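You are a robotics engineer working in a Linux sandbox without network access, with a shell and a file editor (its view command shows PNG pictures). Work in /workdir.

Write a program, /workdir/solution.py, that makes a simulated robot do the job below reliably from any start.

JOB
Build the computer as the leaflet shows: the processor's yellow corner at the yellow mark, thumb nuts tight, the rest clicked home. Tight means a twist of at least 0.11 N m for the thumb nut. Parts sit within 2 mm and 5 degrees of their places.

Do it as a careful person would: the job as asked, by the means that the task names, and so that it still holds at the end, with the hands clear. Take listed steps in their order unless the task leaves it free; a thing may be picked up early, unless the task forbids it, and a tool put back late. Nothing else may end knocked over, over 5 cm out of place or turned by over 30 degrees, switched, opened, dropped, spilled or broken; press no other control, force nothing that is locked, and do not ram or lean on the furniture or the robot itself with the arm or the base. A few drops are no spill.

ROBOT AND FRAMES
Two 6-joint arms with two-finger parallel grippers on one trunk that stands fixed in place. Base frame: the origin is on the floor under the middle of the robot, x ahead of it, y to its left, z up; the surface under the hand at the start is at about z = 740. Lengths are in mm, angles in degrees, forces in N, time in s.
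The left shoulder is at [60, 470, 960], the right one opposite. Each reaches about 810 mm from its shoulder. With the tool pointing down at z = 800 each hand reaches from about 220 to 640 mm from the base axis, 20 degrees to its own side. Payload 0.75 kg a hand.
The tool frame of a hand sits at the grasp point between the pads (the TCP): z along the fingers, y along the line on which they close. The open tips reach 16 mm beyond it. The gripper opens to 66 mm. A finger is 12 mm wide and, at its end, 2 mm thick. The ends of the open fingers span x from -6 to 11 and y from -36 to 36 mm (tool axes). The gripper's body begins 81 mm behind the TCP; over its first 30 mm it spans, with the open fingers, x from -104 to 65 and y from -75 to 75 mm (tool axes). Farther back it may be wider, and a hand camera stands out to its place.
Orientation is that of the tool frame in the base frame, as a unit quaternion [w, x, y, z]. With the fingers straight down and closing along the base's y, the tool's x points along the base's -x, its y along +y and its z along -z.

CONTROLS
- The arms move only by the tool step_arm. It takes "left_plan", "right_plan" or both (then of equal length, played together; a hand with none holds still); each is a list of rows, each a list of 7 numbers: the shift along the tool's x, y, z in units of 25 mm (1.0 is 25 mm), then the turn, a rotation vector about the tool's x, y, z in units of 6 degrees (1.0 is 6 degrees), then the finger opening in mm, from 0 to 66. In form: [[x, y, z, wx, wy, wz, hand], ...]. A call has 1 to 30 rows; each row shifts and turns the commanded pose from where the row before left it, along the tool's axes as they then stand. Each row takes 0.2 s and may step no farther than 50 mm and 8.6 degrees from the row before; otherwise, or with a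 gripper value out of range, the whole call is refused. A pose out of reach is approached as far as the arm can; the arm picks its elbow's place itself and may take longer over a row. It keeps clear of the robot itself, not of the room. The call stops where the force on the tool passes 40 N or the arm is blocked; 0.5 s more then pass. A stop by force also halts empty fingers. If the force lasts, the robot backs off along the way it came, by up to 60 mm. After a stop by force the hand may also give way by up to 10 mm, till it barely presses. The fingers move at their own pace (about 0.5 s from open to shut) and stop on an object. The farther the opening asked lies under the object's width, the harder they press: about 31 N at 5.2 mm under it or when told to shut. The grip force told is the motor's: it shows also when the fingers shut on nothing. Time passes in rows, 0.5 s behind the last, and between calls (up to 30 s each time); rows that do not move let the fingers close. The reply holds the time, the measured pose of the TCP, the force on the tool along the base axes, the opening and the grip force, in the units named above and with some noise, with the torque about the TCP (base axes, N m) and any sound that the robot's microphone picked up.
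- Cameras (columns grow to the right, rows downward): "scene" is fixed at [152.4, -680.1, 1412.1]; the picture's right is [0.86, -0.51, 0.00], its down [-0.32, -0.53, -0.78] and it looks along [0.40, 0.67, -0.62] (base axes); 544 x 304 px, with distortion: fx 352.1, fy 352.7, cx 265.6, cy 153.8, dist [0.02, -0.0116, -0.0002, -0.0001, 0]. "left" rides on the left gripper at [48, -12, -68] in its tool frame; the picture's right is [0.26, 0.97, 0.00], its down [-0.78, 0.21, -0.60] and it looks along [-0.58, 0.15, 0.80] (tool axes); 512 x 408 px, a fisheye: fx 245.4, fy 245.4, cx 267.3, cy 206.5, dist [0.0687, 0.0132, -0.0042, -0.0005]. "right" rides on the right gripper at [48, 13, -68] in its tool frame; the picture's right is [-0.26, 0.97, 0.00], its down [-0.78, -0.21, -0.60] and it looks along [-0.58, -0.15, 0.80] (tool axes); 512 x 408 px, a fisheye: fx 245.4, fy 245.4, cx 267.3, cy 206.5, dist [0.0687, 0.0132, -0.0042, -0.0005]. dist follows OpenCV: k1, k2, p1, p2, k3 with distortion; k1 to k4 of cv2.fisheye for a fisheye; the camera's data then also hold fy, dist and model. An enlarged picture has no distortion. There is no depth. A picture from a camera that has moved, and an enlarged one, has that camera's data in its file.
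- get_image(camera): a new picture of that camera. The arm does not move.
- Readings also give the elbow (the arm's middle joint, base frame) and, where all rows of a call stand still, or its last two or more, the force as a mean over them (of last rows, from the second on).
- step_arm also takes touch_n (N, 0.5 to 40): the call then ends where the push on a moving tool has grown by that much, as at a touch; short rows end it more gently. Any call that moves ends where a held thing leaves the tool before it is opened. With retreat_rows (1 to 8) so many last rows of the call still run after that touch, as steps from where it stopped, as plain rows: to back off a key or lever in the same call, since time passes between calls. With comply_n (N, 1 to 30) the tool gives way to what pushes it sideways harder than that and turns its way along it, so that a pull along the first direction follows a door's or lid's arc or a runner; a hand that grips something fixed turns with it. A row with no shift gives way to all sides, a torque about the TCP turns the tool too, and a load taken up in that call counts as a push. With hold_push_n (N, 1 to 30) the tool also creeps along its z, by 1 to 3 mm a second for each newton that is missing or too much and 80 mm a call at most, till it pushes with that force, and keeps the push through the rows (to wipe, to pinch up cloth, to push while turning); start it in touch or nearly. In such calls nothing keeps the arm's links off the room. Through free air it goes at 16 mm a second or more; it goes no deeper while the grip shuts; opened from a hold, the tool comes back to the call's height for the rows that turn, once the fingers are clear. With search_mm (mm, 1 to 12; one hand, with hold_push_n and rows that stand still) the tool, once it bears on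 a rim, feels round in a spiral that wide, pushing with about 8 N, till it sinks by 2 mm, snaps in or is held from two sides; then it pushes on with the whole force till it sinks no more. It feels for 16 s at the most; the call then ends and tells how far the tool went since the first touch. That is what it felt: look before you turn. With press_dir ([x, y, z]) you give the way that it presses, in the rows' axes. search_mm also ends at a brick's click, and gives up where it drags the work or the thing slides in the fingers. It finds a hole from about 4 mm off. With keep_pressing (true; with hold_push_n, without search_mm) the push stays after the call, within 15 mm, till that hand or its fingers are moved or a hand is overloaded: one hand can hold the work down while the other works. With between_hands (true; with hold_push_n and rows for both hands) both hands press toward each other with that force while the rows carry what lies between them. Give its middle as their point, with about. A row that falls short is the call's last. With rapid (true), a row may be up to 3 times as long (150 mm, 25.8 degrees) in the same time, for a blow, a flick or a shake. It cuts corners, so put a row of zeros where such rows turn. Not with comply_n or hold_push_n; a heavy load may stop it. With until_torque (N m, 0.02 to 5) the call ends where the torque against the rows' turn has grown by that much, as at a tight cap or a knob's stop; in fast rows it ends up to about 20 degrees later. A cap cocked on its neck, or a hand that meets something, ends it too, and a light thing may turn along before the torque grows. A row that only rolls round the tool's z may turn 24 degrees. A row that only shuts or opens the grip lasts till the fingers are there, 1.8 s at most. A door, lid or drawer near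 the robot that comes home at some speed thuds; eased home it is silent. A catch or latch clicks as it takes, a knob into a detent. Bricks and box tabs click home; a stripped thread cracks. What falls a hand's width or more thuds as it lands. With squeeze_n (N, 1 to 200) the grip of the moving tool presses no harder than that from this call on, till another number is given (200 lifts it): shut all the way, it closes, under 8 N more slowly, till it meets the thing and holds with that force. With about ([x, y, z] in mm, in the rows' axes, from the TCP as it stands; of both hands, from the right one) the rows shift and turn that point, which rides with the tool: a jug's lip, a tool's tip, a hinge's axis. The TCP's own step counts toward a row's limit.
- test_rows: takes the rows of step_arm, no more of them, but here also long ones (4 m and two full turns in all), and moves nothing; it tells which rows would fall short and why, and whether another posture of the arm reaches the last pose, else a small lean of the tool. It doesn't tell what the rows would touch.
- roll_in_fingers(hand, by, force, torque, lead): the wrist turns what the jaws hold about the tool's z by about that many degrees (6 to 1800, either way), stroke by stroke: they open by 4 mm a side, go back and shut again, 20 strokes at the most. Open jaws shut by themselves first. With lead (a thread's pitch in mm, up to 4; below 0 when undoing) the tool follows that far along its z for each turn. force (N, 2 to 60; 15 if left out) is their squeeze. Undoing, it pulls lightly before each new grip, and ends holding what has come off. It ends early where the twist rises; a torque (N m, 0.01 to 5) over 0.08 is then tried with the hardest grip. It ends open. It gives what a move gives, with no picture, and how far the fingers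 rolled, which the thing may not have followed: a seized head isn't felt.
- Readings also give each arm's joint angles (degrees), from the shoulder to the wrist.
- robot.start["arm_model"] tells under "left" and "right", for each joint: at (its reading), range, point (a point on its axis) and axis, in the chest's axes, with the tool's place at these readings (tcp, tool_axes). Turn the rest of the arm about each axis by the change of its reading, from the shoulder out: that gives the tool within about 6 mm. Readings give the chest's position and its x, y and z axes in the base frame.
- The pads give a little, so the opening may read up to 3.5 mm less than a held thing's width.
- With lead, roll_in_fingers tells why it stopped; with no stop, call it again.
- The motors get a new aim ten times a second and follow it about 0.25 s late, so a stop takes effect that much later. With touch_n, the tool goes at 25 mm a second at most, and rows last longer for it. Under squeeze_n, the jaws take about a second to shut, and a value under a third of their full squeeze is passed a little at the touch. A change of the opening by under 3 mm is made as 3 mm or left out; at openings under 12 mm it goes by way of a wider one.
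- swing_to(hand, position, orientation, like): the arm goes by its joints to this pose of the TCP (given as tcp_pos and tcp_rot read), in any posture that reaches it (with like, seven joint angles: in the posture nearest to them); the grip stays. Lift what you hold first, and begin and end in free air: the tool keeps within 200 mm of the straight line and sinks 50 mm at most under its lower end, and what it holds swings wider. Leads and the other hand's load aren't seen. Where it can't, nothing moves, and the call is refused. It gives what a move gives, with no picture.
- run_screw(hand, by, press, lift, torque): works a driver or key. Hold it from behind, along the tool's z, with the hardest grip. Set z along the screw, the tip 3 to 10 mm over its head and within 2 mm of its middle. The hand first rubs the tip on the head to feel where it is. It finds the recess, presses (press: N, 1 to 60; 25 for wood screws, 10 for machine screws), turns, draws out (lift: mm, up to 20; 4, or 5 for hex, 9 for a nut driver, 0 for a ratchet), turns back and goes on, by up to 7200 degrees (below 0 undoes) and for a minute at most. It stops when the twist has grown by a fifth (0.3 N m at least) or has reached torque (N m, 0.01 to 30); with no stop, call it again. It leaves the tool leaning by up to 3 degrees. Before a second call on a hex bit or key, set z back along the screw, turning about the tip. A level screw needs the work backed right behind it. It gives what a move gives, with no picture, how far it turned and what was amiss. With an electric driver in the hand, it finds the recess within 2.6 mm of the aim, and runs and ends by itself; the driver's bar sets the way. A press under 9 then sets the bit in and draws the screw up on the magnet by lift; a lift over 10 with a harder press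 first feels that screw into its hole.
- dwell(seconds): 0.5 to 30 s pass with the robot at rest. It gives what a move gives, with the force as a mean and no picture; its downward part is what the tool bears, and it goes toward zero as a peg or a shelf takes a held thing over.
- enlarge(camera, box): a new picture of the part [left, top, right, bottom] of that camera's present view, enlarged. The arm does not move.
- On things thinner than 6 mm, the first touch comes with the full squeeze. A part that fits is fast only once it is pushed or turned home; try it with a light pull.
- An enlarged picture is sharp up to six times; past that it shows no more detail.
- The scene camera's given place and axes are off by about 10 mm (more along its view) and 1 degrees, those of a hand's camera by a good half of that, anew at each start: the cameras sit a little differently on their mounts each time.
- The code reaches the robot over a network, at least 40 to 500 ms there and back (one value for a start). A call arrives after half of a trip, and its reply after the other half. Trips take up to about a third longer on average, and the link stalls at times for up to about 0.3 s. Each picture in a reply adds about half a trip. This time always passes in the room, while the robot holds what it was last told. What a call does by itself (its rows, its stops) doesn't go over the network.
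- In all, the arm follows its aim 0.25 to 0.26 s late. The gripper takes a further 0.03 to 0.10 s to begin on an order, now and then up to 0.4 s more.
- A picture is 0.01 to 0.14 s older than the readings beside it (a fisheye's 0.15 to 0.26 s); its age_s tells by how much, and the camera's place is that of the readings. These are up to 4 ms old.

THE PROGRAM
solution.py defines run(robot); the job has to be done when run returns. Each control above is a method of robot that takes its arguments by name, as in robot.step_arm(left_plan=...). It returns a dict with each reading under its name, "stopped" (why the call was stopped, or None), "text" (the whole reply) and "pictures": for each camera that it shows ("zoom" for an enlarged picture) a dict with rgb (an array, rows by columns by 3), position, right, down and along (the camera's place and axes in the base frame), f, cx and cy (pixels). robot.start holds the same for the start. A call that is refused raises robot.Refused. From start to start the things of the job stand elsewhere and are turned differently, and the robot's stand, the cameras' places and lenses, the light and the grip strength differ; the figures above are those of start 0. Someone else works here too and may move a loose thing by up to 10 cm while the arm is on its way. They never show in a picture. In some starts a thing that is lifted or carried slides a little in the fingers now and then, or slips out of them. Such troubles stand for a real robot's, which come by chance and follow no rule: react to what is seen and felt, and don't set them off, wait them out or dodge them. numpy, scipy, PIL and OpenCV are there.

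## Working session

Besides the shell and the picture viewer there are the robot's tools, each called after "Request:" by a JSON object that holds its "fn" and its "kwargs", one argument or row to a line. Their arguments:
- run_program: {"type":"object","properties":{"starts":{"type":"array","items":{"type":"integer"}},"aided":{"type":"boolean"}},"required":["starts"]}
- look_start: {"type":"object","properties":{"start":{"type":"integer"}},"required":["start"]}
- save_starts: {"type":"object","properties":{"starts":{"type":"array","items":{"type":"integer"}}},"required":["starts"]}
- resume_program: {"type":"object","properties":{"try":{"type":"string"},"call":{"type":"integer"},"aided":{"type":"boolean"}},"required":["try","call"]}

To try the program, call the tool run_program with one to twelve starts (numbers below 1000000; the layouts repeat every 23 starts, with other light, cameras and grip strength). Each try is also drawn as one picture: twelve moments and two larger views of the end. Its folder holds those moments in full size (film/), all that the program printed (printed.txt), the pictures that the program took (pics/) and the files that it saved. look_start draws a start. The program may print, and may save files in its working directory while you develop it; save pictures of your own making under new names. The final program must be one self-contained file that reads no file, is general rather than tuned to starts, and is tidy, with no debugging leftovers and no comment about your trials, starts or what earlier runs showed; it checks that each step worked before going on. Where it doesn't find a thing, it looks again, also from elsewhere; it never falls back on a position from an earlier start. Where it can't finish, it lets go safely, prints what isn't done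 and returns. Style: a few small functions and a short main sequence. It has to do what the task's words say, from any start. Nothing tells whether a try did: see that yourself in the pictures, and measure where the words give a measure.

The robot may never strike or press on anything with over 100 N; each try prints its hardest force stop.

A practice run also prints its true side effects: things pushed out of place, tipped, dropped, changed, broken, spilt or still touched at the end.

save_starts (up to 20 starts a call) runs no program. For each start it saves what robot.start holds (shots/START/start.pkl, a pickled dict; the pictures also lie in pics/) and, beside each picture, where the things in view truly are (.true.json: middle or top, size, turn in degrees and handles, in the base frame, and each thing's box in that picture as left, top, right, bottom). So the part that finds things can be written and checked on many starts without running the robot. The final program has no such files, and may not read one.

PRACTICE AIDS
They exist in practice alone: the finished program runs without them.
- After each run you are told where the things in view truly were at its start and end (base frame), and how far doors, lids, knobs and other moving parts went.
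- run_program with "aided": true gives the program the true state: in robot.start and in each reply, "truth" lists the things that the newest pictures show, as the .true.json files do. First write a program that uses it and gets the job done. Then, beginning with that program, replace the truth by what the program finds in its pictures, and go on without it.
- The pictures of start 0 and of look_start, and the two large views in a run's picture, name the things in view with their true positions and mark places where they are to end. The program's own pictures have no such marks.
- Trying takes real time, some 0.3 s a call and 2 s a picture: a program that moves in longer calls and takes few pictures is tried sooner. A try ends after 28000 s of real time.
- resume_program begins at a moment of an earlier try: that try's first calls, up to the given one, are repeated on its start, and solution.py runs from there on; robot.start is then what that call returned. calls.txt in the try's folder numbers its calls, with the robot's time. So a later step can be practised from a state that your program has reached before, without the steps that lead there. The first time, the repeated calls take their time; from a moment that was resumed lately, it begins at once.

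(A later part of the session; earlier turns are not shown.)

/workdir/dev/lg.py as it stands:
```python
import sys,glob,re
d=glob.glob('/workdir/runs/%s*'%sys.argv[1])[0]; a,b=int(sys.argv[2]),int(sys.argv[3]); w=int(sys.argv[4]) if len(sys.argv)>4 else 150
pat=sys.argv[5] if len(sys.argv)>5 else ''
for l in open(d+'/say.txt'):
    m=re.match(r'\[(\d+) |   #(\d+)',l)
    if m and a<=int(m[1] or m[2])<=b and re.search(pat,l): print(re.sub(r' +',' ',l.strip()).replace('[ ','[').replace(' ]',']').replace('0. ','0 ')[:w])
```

```bash
cd /workdir/dev; cat src/h_skills.py
```

```text
# ---------------------------------------------------------------- picking and placing

def begin(scene):
    """Find the kit and each camera's place in the first pictures."""
    shots = [Shot(arm.sample, arm.tool @ arm.eye) for arm in scene.arms]
    for arm, shot in zip(scene.arms, shots):
        scene.calibrate_eye(arm, [shot])
        shot.pose = arm.tool @ arm.eye
    scene.find_kit(shots)
    for arm, shot in zip(scene.arms, shots):
        for _ in range(2):
            shot.pose = arm.tool @ arm.eye
            scene.locate(arm, [shot])
        snap('begin', [shot])


SURVEY = ((-100, 300, -10, 0, 0), (60, 270, -10, 30, 70), (-110, 90, -45, 10, -80), (60, 60, -45, 35, 0))


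def tour(scene, arm):
    """Look over one half of the bench."""
    side, shots = np.sign(SHOULDER[arm.side][1]), []
    for x, y, azimuth, tilt, roll in SURVEY:
        travel(scene, arm, viewpoint(arm, np.array([x, y * side, 0]), azimuth * side, tilt, roll * side, 300))
        shots += scene.look(arm)
        snap('survey', shots[-1:]); say(arm.errors[:11], arm.margin(arm.tool))
    return shots


def survey(scene):
    return [shot for arm in scene.arms for shot in tour(scene, arm)]


def take_stock(scene, shots):
    """Check which parts are where the kit keeps them, and search the shots for the others."""
    for part in scene.parts[1:]:
        part.seen = spot(scene, part, shots, anywhere=False)
    for part in scene.parts[1:]:
        if not part.seen:
            spot(scene, part, shots)


def study(scene, part):
    """Measure a part from two sides, starting from a rough idea of its place; tells whether it is there."""
    shots, rays = [], []
    for _ in range(4):
        arm = approach(scene, part, lambda azimuth, tilt: abs(tilt - 30) / 60
                       + sum(max(0, 2 - angle(ray, aimed(azimuth, tilt)[:, 2]) / 25) for ray in rays))
        before = part.middle
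        shots += scene.look(arm, part.middle, part.shape.radius + 15)
        snap('study', shots[-2:])
        if not spot(scene, part, shots):
            return False
        rays = rays * bool(np.linalg.norm(part.middle - before) < 15) + [unit(part.middle - shots[-1].pose[:3, 3])]
        if len(rays) > 1 and (part.kind.rest is not None or np.abs(gap(part.pose, part.rested)).max() > 5):
            reconsider(scene, part, shots[-4:])
        fit = trace(scene, part, shots[-4:])
        say('study', fit.score, part.middle, part.pose[:3, 2], heading(part.pose[:3, 0]))
        if len(rays) > 1 and fit.score > 0.55:
            return True
    return fit.good


def find(scene, part):
    """Find a loose part where it was last seen, or else anywhere on the bench."""
    if part.seen and study(scene, part):
        return
    part.seen = False
    if not (spot(scene, part, survey(scene)) and study(scene, part)):
        part.seen = False
        raise Trouble('the %s is not to be seen' % part.kind.name)


def find_build(scene):
    """See where the plate has got to after it may have been pushed far."""
    arm = approach(scene, scene.parts[0], lambda azimuth, tilt: tilt / 60)
    if not any(scene.track_build(arm, spread) for spread in (6, 15, 35)):
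        raise Trouble('the plate is not to be seen')
    scene.track_build(arm, 2)


def close_in(scene, arm, part, grasp, way, spread):
    """Bring the open fingers round a part from 45 mm off along a way, with a look at each stage."""
    for distance, doubt in ((20, np.diag(spread) ** 2), (0, np.diag(np.add(spread, 0.3) / 3) ** 2)):
        shots = scene.look(arm, part.middle, part.shape.radius, without=[part])
        fit, _ = scene.measure(part, shots, doubt)
        say('pick look', fit.score, fit.change); snap('pick', shots)
        if fit.score < 0.3 or (distance and not spot(scene, part, shots[:1], anywhere=False)):
            part.sure = False
            raise Trouble('the %s is not where it was' % part.kind.name)
        arm.move(shifted(part.pose @ grasp.pose, distance * way), 6)


def grab(arm, tool, width):
    arm.settle(shifted(tool, 0.4 * Z), within=(1.0, 0.9, 1.0), tries=8)
    say('at grasp', gap(arm.tool, tool))
    if np.linalg.norm(arm.miss(tool, PINCH)) > 3.5:
        raise Trouble('something is in the way of the fingers')
    arm.grip(0)
    say('gripped', arm.width, gap(arm.tool, tool), arm.force)
    if not width - 4.5 < arm.width < width + 4:
        raise Trouble('the fingers did not close as they should')


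def pick(scene, arm, part, grasp):
    """Grip a part and lift it, unless it is held already."""
    if not arm.held:
        arm.opening = snug_gape(scene, arm, part, grasp)
        say('gape', arm.opening - grasp.width)
        travel(scene, arm, shifted(part.pose @ grasp.pose, 45 * Z))
        close_in(scene, arm, part, grasp, Z, [3, 3, 0.5, 0.7, 0.7, 3])
        part.rested, part.sure = part.pose, False
        grab(arm, part.pose @ grasp.pose, grasp.width)
        arm.hold(part, grasp)
        arm.move(shifted(arm.tool, 25 * Z), 5)


def check_hold(scene, arm):
    scene.measure_held(arm, scene.look(arm, arm.held.middle, arm.held.shape.radius + 12))


def withdraw(scene, arm):
    """Draw an open hand back from its meeting with the other one."""
    arm.move(backed(arm.tool, STAND_OFF), 8)
    arm.meeting = False
    park(scene, arm)


def hand_over(scene, part, giver, held, grasp, meeting):
    """Take a part up with one hand and pass it to the other one in the air."""
    taker = scene.other(giver)
    say('HAND OVER', giver.side, untwist(held.pose), untwist(grasp.pose), untwist(meeting))
    pick(scene, giver, part, held)
    park(scene, taker)
    travel(scene, giver, meeting)
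    check_hold(scene, giver)
    tool = part.pose @ grasp.pose
    if hands_room((giver, giver.grasp), (taker, grasp)) < -2 or taker.margin(tool) < 0:
        raise Trouble('the %s has slid in the fingers' % part.kind.name)
    taker.opening = gape(grasp)
    travel(scene, taker, backed(tool, STAND_OFF), shoo=False)
    taker.meeting = True
    scene.measure(part, scene.look(taker, part.middle, part.shape.radius + 12), np.diag([4, 4, 4, 2, 2, 2]) ** 2)
    taker.move(backed(part.pose @ grasp.pose, 45), 8)
    close_in(scene, taker, part, grasp, -tool[:3, 2], [2.5, 2.5, 2.5, 1.5, 1.5, 1.5])
    grab(taker, part.pose @ grasp.pose, grasp.width)
    taker.hold(part, grasp)
    giver.held, giver.meeting, taker.meeting = None, True, False
    giver.grip(gape(held))
    withdraw(scene, giver)
    check_hold(scene, taker)


def foot(arm):
    """Where the held part's foot is in the tool frame."""
    return inv(arm.grasp.pose)[:3, 3]


def sight(scene, arm, goal, host):
    """Measure the held part against what it goes into, with both cameras."""
    part = arm.held
    point, radius = (part.middle + goal[:3, 3]) / 2, part.shape.radius + 12
    own = scene.look(arm, point, radius, host=host if len(scene.build()) > 1 else None)
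    good = scene.measure_held(arm, own, scene.look(scene.other(arm), point, radius, host=host))
    if not any(eye.located for eye in scene.arms):
        raise Trouble('the %s is not where it was' % host.kind.name)
    say('sight', good, [eye.located for eye in scene.arms], gap(part.pose, goal), gap(arm.grasp.pose @ frame(PINCH), arm.grasp.meant @ frame(PINCH)))
    return good


def align(scene, arm, goal, host, height):
    """Bring the held part to some height over its goal, by sight."""
    askew = np.clip(40 / arm.held.shape.radius, 0.4, 1.2)
    for _ in range(4):
        sight(scene, arm, goal, host)
        hover, end = shifted(arm.held.like(goal), height * Z), arm.held.like(goal) @ arm.grasp.pose
        if arm.margin(end) < -1 or room(scene, arm, end, arm.width, {arm.held: frame(-999 * Z)}) < -2.5:
            raise Trouble('the %s has slid too far in the fingers' % arm.held.kind.name)
        miss = gap(arm.held.pose, hover)
        if np.hypot(*miss[:2]) < 1.5 and -2 < miss[2] < 3 and np.abs(miss[3:]).max() < askew:
            return
        if np.linalg.norm(miss[:3]) > 5:
            arm.move(shifted(hover, 1.5 * Z) @ arm.grasp.pose, 4)
        arm.settle(hover @ arm.grasp.pose, foot(arm), (1, 1.5, 0.8 * askew), 4)
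        say(' settled', gap(arm.held.pose, hover))


def lodged(part, goal, seat):
    """Whether a part is so far into its seat that it can stand there alone."""
    *aside, height = gap(part.pose, goal)[:3]
    return -2.5 < height < seat.inside and np.hypot(*aside) < (2 if height < 1.5 else 1)


def click_home(arm, point, most):
    for push in range(8, most + 1, 6):
        if not arm.clicked:
            arm.press(point, -push * Z)
            say('press', push, apply(arm.tool, point), arm.force, arm.width, arm.q[1])
    return arm.clicked


def insert(scene, arm, seat, goal, host):
    """Peck the held part into its seat, with a fresh look now and then."""
    part, rng = arm.held, np.random.default_rng()
    arm.clicked, rim = False, seat.entry
    for peck in range(16):
        if peck % 4 == 0:
            align(scene, arm, goal, host, rim + 5)
            goal = part.like(goal)
        aim = shifted(goal, np.r_[rng.normal(size=2) * min(0.07 * peck, 0.9), 0])
        left = arm.lower(aim @ arm.grasp.pose, foot(arm), rim)
        say('peck', peck, gap(part.pose, goal), arm.force)
        if left < seat.inside + 1 or arm.clicked:
            if click_home(arm, foot(arm), seat.force):
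                return
            arm.press(foot(arm), -4 * Z)
            if sight(scene, arm, goal, host) and lodged(part, goal, seat):
                return
        arm.relax(foot(arm))
        rim = seat.entry if peck % 4 == 3 or left > seat.entry - 3 else max(left, min(seat.entry, 5))
        arm.move(shifted(goal, (rim + (5 if rim == seat.entry else 3)) * Z) @ arm.grasp.pose, 4, free=rim == seat.entry)
    raise Trouble('the %s does not go into its place' % part.kind.name)


def push_home(scene, part, seat, host):
    """Click a part home with shut fingertips on its top."""
    top = apply(part.pose, [0, 0, part.kind.top])
    options = []
    for arm, azimuth, tilt, roll in product(scene.arms, range(-180, 180, 15), range(0, 46, 15), (0, 180)):
        R = aimed(azimuth, tilt, roll)
        tip = np.array([2.8 - 4.5 * np.sign(R[2, 0]) * (tilt > 0), 0, 15.5])
        tool = frame(top - R @ tip, R)
        options.append((reach_cost(arm, tool, 4) + tilt / 120, arm, tool, tip))
    for cost, arm, tool, tip in sorted(options, key=lambda option: option[0]):
        if cost < np.inf and room(scene, arm, shifted(tool, -4 * Z), 0, {part: shifted(part.pose, -8 * Z)}) > 1:
            break
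    else:
        raise Trouble('no finger reaches the %s' % part.kind.name)
    say('push', arm.side, cost, angle(tool[:3, 2], -Z))
    arm.opening, arm.clicked = 0, False
    travel(scene, arm, shifted(tool, 15 * Z))
    scene.look(arm, top, 40, host=host)
    arm.settle(shifted(tool, 6 * Z), tip, (1, 2, 2))
    arm.lower(shifted(tool, -2 * Z), tip, 2)
    clicked = click_home(arm, tip, seat.force + 6)
    arm.relax(tip)
    arm.move(shifted(arm.tool, 30 * Z), 5)
    return clicked


def release(arm):
    arm.relax(foot(arm))
    arm.held = None
    arm.grip(gape(arm.grasp))
    arm.move(shifted(arm.tool, 30 * Z), 5)


def inspect(scene, arm, part, host):
    """Measure a part that has been let go, with both cameras."""
    prior, good = np.diag([1.5, 1.5, 2, 2, 2, 2]) ** 2, False
    for eye in (scene.other(arm), arm):
        shots = scene.look(eye, part.middle, part.shape.radius + 10, host=host)
        fit, prior = scene.measure(part, shots, prior)
        good |= fit.good
        snap('inspect %.2f' % fit.score, shots)
    return good


def set_down(scene, arm, pose):
    """Put the held part down on the mat, or back into its holder."""
    part, rng = arm.held, np.random.default_rng()
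    rim = 0 if part.kind.rest is not None and part.kind.name != 'thumb nut' else 8
    travel(scene, arm, shifted(pose, (rim + 28) * Z) @ arm.grasp.pose)
    for peck in range(10):
        check_hold(scene, arm)
        aim = shifted(pose, np.r_[rng.normal(size=2) * 0.15 * peck, -3])
        arm.move(shifted(aim, (rim + 14) * Z) @ arm.grasp.pose, 4)
        arm.settle(shifted(aim, (rim + 12) * Z) @ arm.grasp.pose, foot(arm), (1.5, 1.5, 1.2), 4)
        left = arm.lower(aim @ arm.grasp.pose, foot(arm), rim + 3)
        say('set down', peck, left, gap(part.pose, pose))
        if left < 6:
            break
        arm.relax(foot(arm))
        arm.move(shifted(arm.tool, 6 * Z), 4)
    release(arm)
    part.pose = pose
    part.level()


def lay_back(scene, arm):
    """Lower the hand to where it took its part up, so that the ground rights a part that has swung in the fingers."""
    part, tool = arm.held, arm.held.rested @ arm.grasp.meant
    high = shifted(tool, part.shape.radius * Z)
    if min(arm.margin(tool), arm.margin(high), room(scene, arm, tool, arm.width, {part: frame(-999 * Z)})) < 0:
        raise Trouble('there is no place for the %s' % part.kind.name)
    travel(scene, arm, high)
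    arm.lower(tool, PINCH, 0)
    release(arm)
    part.pose = part.rested


def put_away(scene, arm):
    """Put the held part down at the best place that its grasp allows."""
    part, start = arm.held, Stop(scene, arm.held, None)
    places = [part.rested] + ([part.home] if part.kind.rest is None else free_spots(scene, part)[:40])
    carry = min((Carry(scene, start, place) for place in places), key=lambda option: option.cost)
    if carry.cost < np.inf:
        set_down(scene, arm, carry.end)
    else:
        lay_back(scene, arm)


def prepare(scene, seat, part):
    """The carry that takes a part to its seat, after any changes of hand or grasp that are needed."""
    for _ in range(4):
        goal = scene.goal(seat)
        carry = Carry(scene, Stop(scene, part, part.kind.usual), goal, seat.force)
        relay = carry.cost > 4 and part.kind.rest is not None and plan_relay(scene, part, goal, seat.force, min(carry.cost - 1.5, 15))
        if relay:
            say('RELAY', carry.cost, relay.cost, relay.arm.side, untwist(relay.end))
            pick(scene, relay.arm, part, relay.grasp)
            set_down(scene, relay.arm, relay.end)
        elif carry.cost < np.inf:
            return carry
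        elif change := plan_hand_over(scene, part, goal, seat.force):
            hand_over(scene, part, *change)
        elif scene.holder(part):
            put_away(scene, scene.holder(part))
        else:
            break
        if not scene.holder(part):
            find(scene, part)
    part.sure = False
    raise Trouble('no hand can take the %s to its place' % part.kind.name)


def install(scene, seat, part):
    """Fetch a part and put it into its seat, while the other hand's camera watches."""
    host, carry = scene.named(seat.host)[0], prepare(scene, seat, part)
    arm, watcher, grasp, place = carry.arm, scene.other(carry.arm), carry.grasp, inv(host.pose) @ carry.end
    say('INSTALL', part.kind.name, arm.side, carry.cost, untwist(grasp.pose), angle(grasp.pose[:3, 2], -Z), arm.margin(carry.end @ grasp.pose))
    for _ in range(2):
        watch(scene, watcher, part, shifted(host.pose @ place, (seat.entry + 5) * Z), grasp)
        post = watcher.q
        pick(scene, arm, part, grasp)
        travel(scene, arm, shifted(host.pose @ place, (seat.entry + 24) * Z) @ arm.grasp.pose)
        if np.abs(watcher.q - post).max() < 5:
            break
    insert(scene, arm, seat, host.pose @ place, host)
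    part.clicked = arm.clicked
    release(arm)
    part.pose = part.like(scene.goal(seat))
    good = inspect(scene, arm, part, host)
    say('DONE', part.kind.name, good, arm.clicked, gap(part.pose, part.like(scene.goal(seat))))
    if not good and not part.clicked:
        raise Trouble('the %s is not to be seen in its place' % part.kind.name)
```

```bash
cd /workdir/dev; python lg.py 055_start422 1850 1972 200 'INSTALL|pick look|gripped|sight|peck|settled|travel|press|#|gape'; cat src/f_scene.py
```

```text
[1850 3900s] peck 3 [-0.63 0.71 17.42 0.94 -1.09 0.91] [2.8 3.2 7.2]
[1858 3906s] sight True [np.True_, np.True_] [-1.04 0.55 22.6 0.93 -0.8 -0.35] [-2.17 -0.05 -0.61 -1.54 1.53 0.09]
[1862 3914s] settled [1.29 1.73 6.93 0.14 -0.14 -0.32]
[1868 3918s] sight True [np.True_, np.True_] [0.77 -1.14 33.54 -1.32 -0.16 -0.23] [-2.1 -0.02 -0.6 -0.21 1.76 -0.01]
[1873 3930s] settled [0.86 0.38 2.43 0.05 -0.24 -0.05]
[1879 3934s] sight True [np.True_, np.True_] [1.24 -1.64 30.79 -1.29 -0.97 -0.11] [-2.16 -0.08 -0.37 1.07 2.67 0.08]
[1883 3945s] settled [0.19 0.21 1.2 0.12 0.05 0.19]
[1889 3949s] sight True [np.True_, np.True_] [-1.27 2.01 28.12 1.63 0.53 -0.] [-2.02 -0 -0.3 -0.49 2.35 0.17]
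[1892 3959s] settled [-0.3 -0.27 -0.8 -0.14 0.07 -0.24]
[1898 3964s] peck 4 [1.91 1.49 17.87 0.57 -0.74 0.] [-4.9 -2.2 3.5]
[1908 3975s] peck 5 [0.69 0.69 17.81 0.44 -0.11 0.29] [4.4 3.2 3.6]
[1916 3984s] peck 6 [-0.8 1. 17.75 0.07 0.01 0.13] [-3.4 -3.3 1.8]
[1926 3994s] peck 7 [0.28 1.64 17.47 -0.04 -0.08 -0.17] [3. 1.9 4.5]
[1934 4001s] sight True [np.True_, np.True_] [0.41 -0.8 28.91 -0.11 -0.51 0.12] [-2. 0.08 -0.97 -0.48 3.3 0.04]
[1949 4022s] peck 8 [0.18 0.92 18.23 0.67 -1.54 0.32] [3. 2.7 4.7]
[1956 4030s] peck 9 [1.27 0.55 18.01 0.44 0.01 -0.07] [0.7 1.7 6.]
[1964 4038s] peck 10 [0.78 1.13 18.31 -0.09 -0.16 0.21] [1.4 2.6 3.6]
[1971 4046s] peck 11 [0.55 -0.41 18.23 0.59 -0.1 0.] [1.9 3.7 3.]


# ---------------------------------------------------------------- the scene as the robot knows it

FLOOR = np.diag([0.02, 0.02, 0.02, 0.004, 0.004, 0.004])
ADRIFT = np.diag([2, 2, 1, 0.3, 0.3, 0.6]) ** 2


class Scene:
    """The bench, the parts and both arms, kept in line with the hand cameras' pictures."""

    def __init__(self, robot):
        self.robot = robot
        self.bench, self.leaflet = Body(BENCH, frame()), Body(LEAFLET, frame())
        self.parts = [Part(kind, home) for kind in KINDS.values() for home in kind.homes]
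        self.arms = [Arm(robot, side) for side in SHOULDER]

    def other(self, arm):
        return self.arms[arm is self.arms[0]]

    def holder(self, part):
        return next((arm for arm in self.arms if arm.held is part), None)

    def named(self, name):
        return [part for part in self.parts if part.kind.name == name]

    def hands(self):
        return [body for arm in self.arms for body in arm.bodies()]

    def things(self):
        return [self.bench, self.leaflet] + [part for part in self.parts if part.seen]

    def marks(self, without=()):
        return [self.bench] + [part for part in self.parts if part.sure and part not in without]

    def pictures(self, arm, point=None, radius=None):
        """The whole view of a hand's camera at rest, and an enlarged one of a ball round a point."""
        arm.call('dwell', seconds=0.5)
        wide, found = Shot(arm.sample, arm.tool @ arm.eye), []
        if point is not None and wide.inside(wide.project(point), 20):
            half = np.clip(wide.f[0] * max(radius, 45) / np.linalg.norm(point - wide.pose[:3, 3]), 40, 130)
            middle = np.clip(wide.project(point), half, wide.size - half)
            reply = self.robot.enlarge(camera=arm.side, box=[int(v) for v in (*(middle - half), *(middle + half))])
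            found = [reply['pictures']['zoom']]
        found.insert(0, self.robot.get_image(camera=arm.side)['pictures'][arm.side])
        return [Shot(picture, wide.pose) for picture in found]

    def locate(self, arm, shots, marks=None, search=True):
        """Find the camera among the things whose places are sure, and learn the arm's errors from that."""
        marks = marks or self.marks()
        others = self.hands() + [body for body in self.things() if body not in marks]
        for widen in (1.3, 3) if search else (1.3,):
            H, tool = arm.sensitivity(), arm.tool
            spread = np.linalg.cholesky(H @ arm.doubt @ H.T + np.diag([1, 1, 1, 0.1, 0.1, 0.1]))
            fit = Fit(shots, marks, others, frame(tool[:3, 3]), widen * spread, search)
            surprise = np.sum(np.linalg.solve(spread, fit.change) ** 2)
            found = fit.score > 0.45 and fit.count > 50 + 12 * surprise
            say('locate', arm.side, len(marks), found, widen, fit.score, fit.count, surprise)
            if found:
                arm.learn(inv(fit.move) @ tool, 4 * fit.doubt + FLOOR)
                break
        for shot in shots:
            shot.pose, shot.hands = arm.tool @ arm.eye, self.hands()
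        if arm.held:
            arm.held.pose = arm.tool @ inv(arm.grasp.pose)
        return found

    def look(self, arm, point=None, radius=45, without=(), host=None):
        """Take a whole picture and an enlarged one; with a `host`, the camera's place is found by the build alone."""
        shots, marks = self.pictures(arm, point, radius), self.marks(without)
        arm.located = bool(host) and self.locate(arm, shots[:1], self.build())
        if not arm.located:
            self.locate(arm, shots[:1], marks)
        if len(shots) > 1:
            shots[1].pose = shots[0].pose
            arm.located |= self.locate(arm, shots, [host] if host else marks, search=False) and bool(host)
        return shots

    def build(self):
        return [part for part in self.parts if part.fitted]

    def goal(self, seat):
        return self.named(seat.host)[0].pose @ seat.at

    def track_build(self, arm, spread):
        """The plate slides on the mat when it is pushed: follow it with all that is on it."""
        build, shots = self.build(), self.pictures(arm)
        self.locate(arm, shots, self.marks(build))
        others = self.hands() + [body for body in self.things() if body not in build]
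        base, H = frame(build[0].middle), arm.sensitivity(build[0].middle - arm.tool[:3, 3])
        slide = np.diag(spread * np.array([1, 1, 0, 0, 0, 0.4])) ** 2
        doubt = slide + 2 * H @ arm.doubt @ H.T + 3 * FLOOR
        fit = Fit(shots, build, others, base, np.linalg.cholesky(doubt))
        move = base @ twist(slide @ np.linalg.solve(doubt + 4 * fit.doubt, fit.change)) @ inv(base)
        for part in build if fit.score > 0.5 and fit.good else ():
            part.pose = move @ part.pose
        say('build', fit.score, fit.change, untwist(build[0].pose)); snap('build', shots)
        return fit.score > 0.5 and fit.good

    def calibrate_eye(self, arm, shots):
        """Find where the camera sits on its hand from the outline of the open fingers."""
        options, usual = [], EYES[arm.side]
        for nearer in (0, -0.08, 0.08):
            camera = arm.tool @ shifted(usual, nearer * (PINCH - usual[:3, 3]))
            for spread in ([5, 5, 6, 0.4, 0.4, 0.4], [3, 3, 4, 0.3, 0.3, 0.3]):
                for shot in shots:
                    shot.pose = camera
                fit = Fit(shots, arm.bodies()[:2], [], camera, spread)
                camera = inv(fit.move) @ camera
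            options.append((fit.score, inv(arm.tool) @ camera))
        say('eye', [(round(score, 3), (eye - usual)[:3, 3].round(1)) for score, eye in options])
        arm.eye = max(options, key=lambda option: option[0])[1]

    def find_kit(self, shots):
        """Shift the kit under the first pictures until its colours match them."""
        xs, ys = np.meshgrid(np.arange(-200, 200, 14.0), np.arange(-440, 440, 14.0))
        eye = np.array([0, 0, 5000.0])
        rays = unit(np.c_[xs.ravel(), ys.ravel(), np.zeros(xs.size)] - eye)
        depth, _, _, colour = cast([self.bench] + self.parts, eye, rays)
        points, model = eye + rays * depth[:, None], hue(colour)
        shifts = np.array([(x, y, 0) for x in range(-120, 121, 10) for y in range(-180, 181, 10)], float)
        total = np.zeros(len(shifts))
        for shot in shots:
            pixels = shot.project(points + shifts[:, None])
            seen = lookup(cv2.GaussianBlur(shot.rgb, (0, 0), 4), pixels)
            w = (shot.inside(pixels) & (seen.max(-1) > 55))[..., None]
            a, b = (w * (v - (w * v).sum(1, keepdims=True) / (1 + w.sum(1, keepdims=True))) for v in (hue(seen), model))
            total += (a * b).sum((1, 2)) / np.sqrt(((a * a).sum((1, 2)) + 3) * ((b * b).sum((1, 2)) + 3))
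        for arm in self.arms:
            arm.errors[BASE] -= shifts[total.argmax()]

    def fit(self, part, shots, spread, at=None, price=0.02):
        others = self.hands() + [body for body in self.things() if body is not part]
        return Fit(shots, [part], others, frame(part.middle if at is None else at), spread, price=price)

    def measure(self, part, shots, prior, at=None, loose=0):
        """Correct a part's pose from one camera's shots, which tell its distance poorly.

        `prior` is the covariance of its error about a point, `loose` the camera's; returns the fit and what is left of the first.
        """
        base = frame(part.middle if at is None else at)
        fit = self.fit(part, shots, 1.5 * np.linalg.cholesky(prior + loose), base[:3, 3])
        if not fit.good:
            return fit, prior
        sight = np.r_[unit(part.middle - shots[0].pose[:3, 3]), 0, 0, 0] * min(1, 70 / part.shape.radius)
        gain = prior @ np.linalg.inv(prior + loose + 4 * fit.doubt + 3 * FLOOR + 6 * np.outer(sight, sight))
        part.pose = base @ twist(gain @ fit.change) @ inv(base) @ part.pose
        return fit, prior - gain @ prior

    def catch_slide(self, arm, shots, usual):
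        """Follow a held part that has sunk or swung in the fingers, if that explains the shots clearly better."""
        part, tool = arm.held, arm.tool
        pinch, closing = apply(tool, PINCH), tool[:3, 1]
        sink, swing = np.r_[Z - closing * closing[2], 0, 0, 0], np.r_[0, 0, 0, closing]
        start = best = part.pose
        plain = self.fit(part, shots, 1.5 * np.linalg.cholesky(usual), pinch)
        least, far = plain.score, [(turn, 4, 10) for turn in (-25, 25, -50, 50, -75, 75) if plain.score < 0.45]
        for turn, mm, degrees in [(0, 9, 4), (0, 3, 14)] + far:
            spread = np.linalg.cholesky(2 * usual + mm ** 2 * np.outer(sink, sink) + degrees ** 2 * np.outer(swing, swing))
            part.pose = turned(start, turn * closing, pinch)
            fit = self.fit(part, shots, spread, pinch, price=0.008)
            say(' try', turn, fit.score, fit.count, fit.change)
            if fit.good and fit.count > 0.8 * plain.count and fit.score > max(least, plain.score + (0.2 if turn else 0.08)):
                best, least = fit.move @ part.pose, fit.score
        part.pose = best
        say('slide', plain.score, plain.count, least, gap(best, start))

    def measure_held(self, arm, own, watched=()):
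        """Measure how a part sits in the fingers, from the hand's own shots and maybe those of the other hand."""
        part, tool = arm.held, arm.tool
        pinch, axes = apply(tool, PINCH), np.kron(np.eye(2), tool[:3, :3]) * [1.5, 0.6, 1.5, 0.8, 2, 0.8]
        arm.grasp.square()
        part.pose, doubt, good = tool @ inv(arm.grasp.pose), axes @ axes.T, False
        self.catch_slide(arm, [*own, *watched], doubt)
        loose = ADRIFT * (bool(watched) and not arm.located)
        if watched:
            fit, doubt = self.measure(part, watched, doubt + loose, pinch)
            good = fit.good
            snap('held %.2f' % fit.score, watched)
        fit, _ = self.measure(part, own, doubt, pinch, loose)
        snap('held %.2f' % fit.score, own)
        arm.grasp.pose = inv(part.pose) @ tool
        return good or fit.good
```

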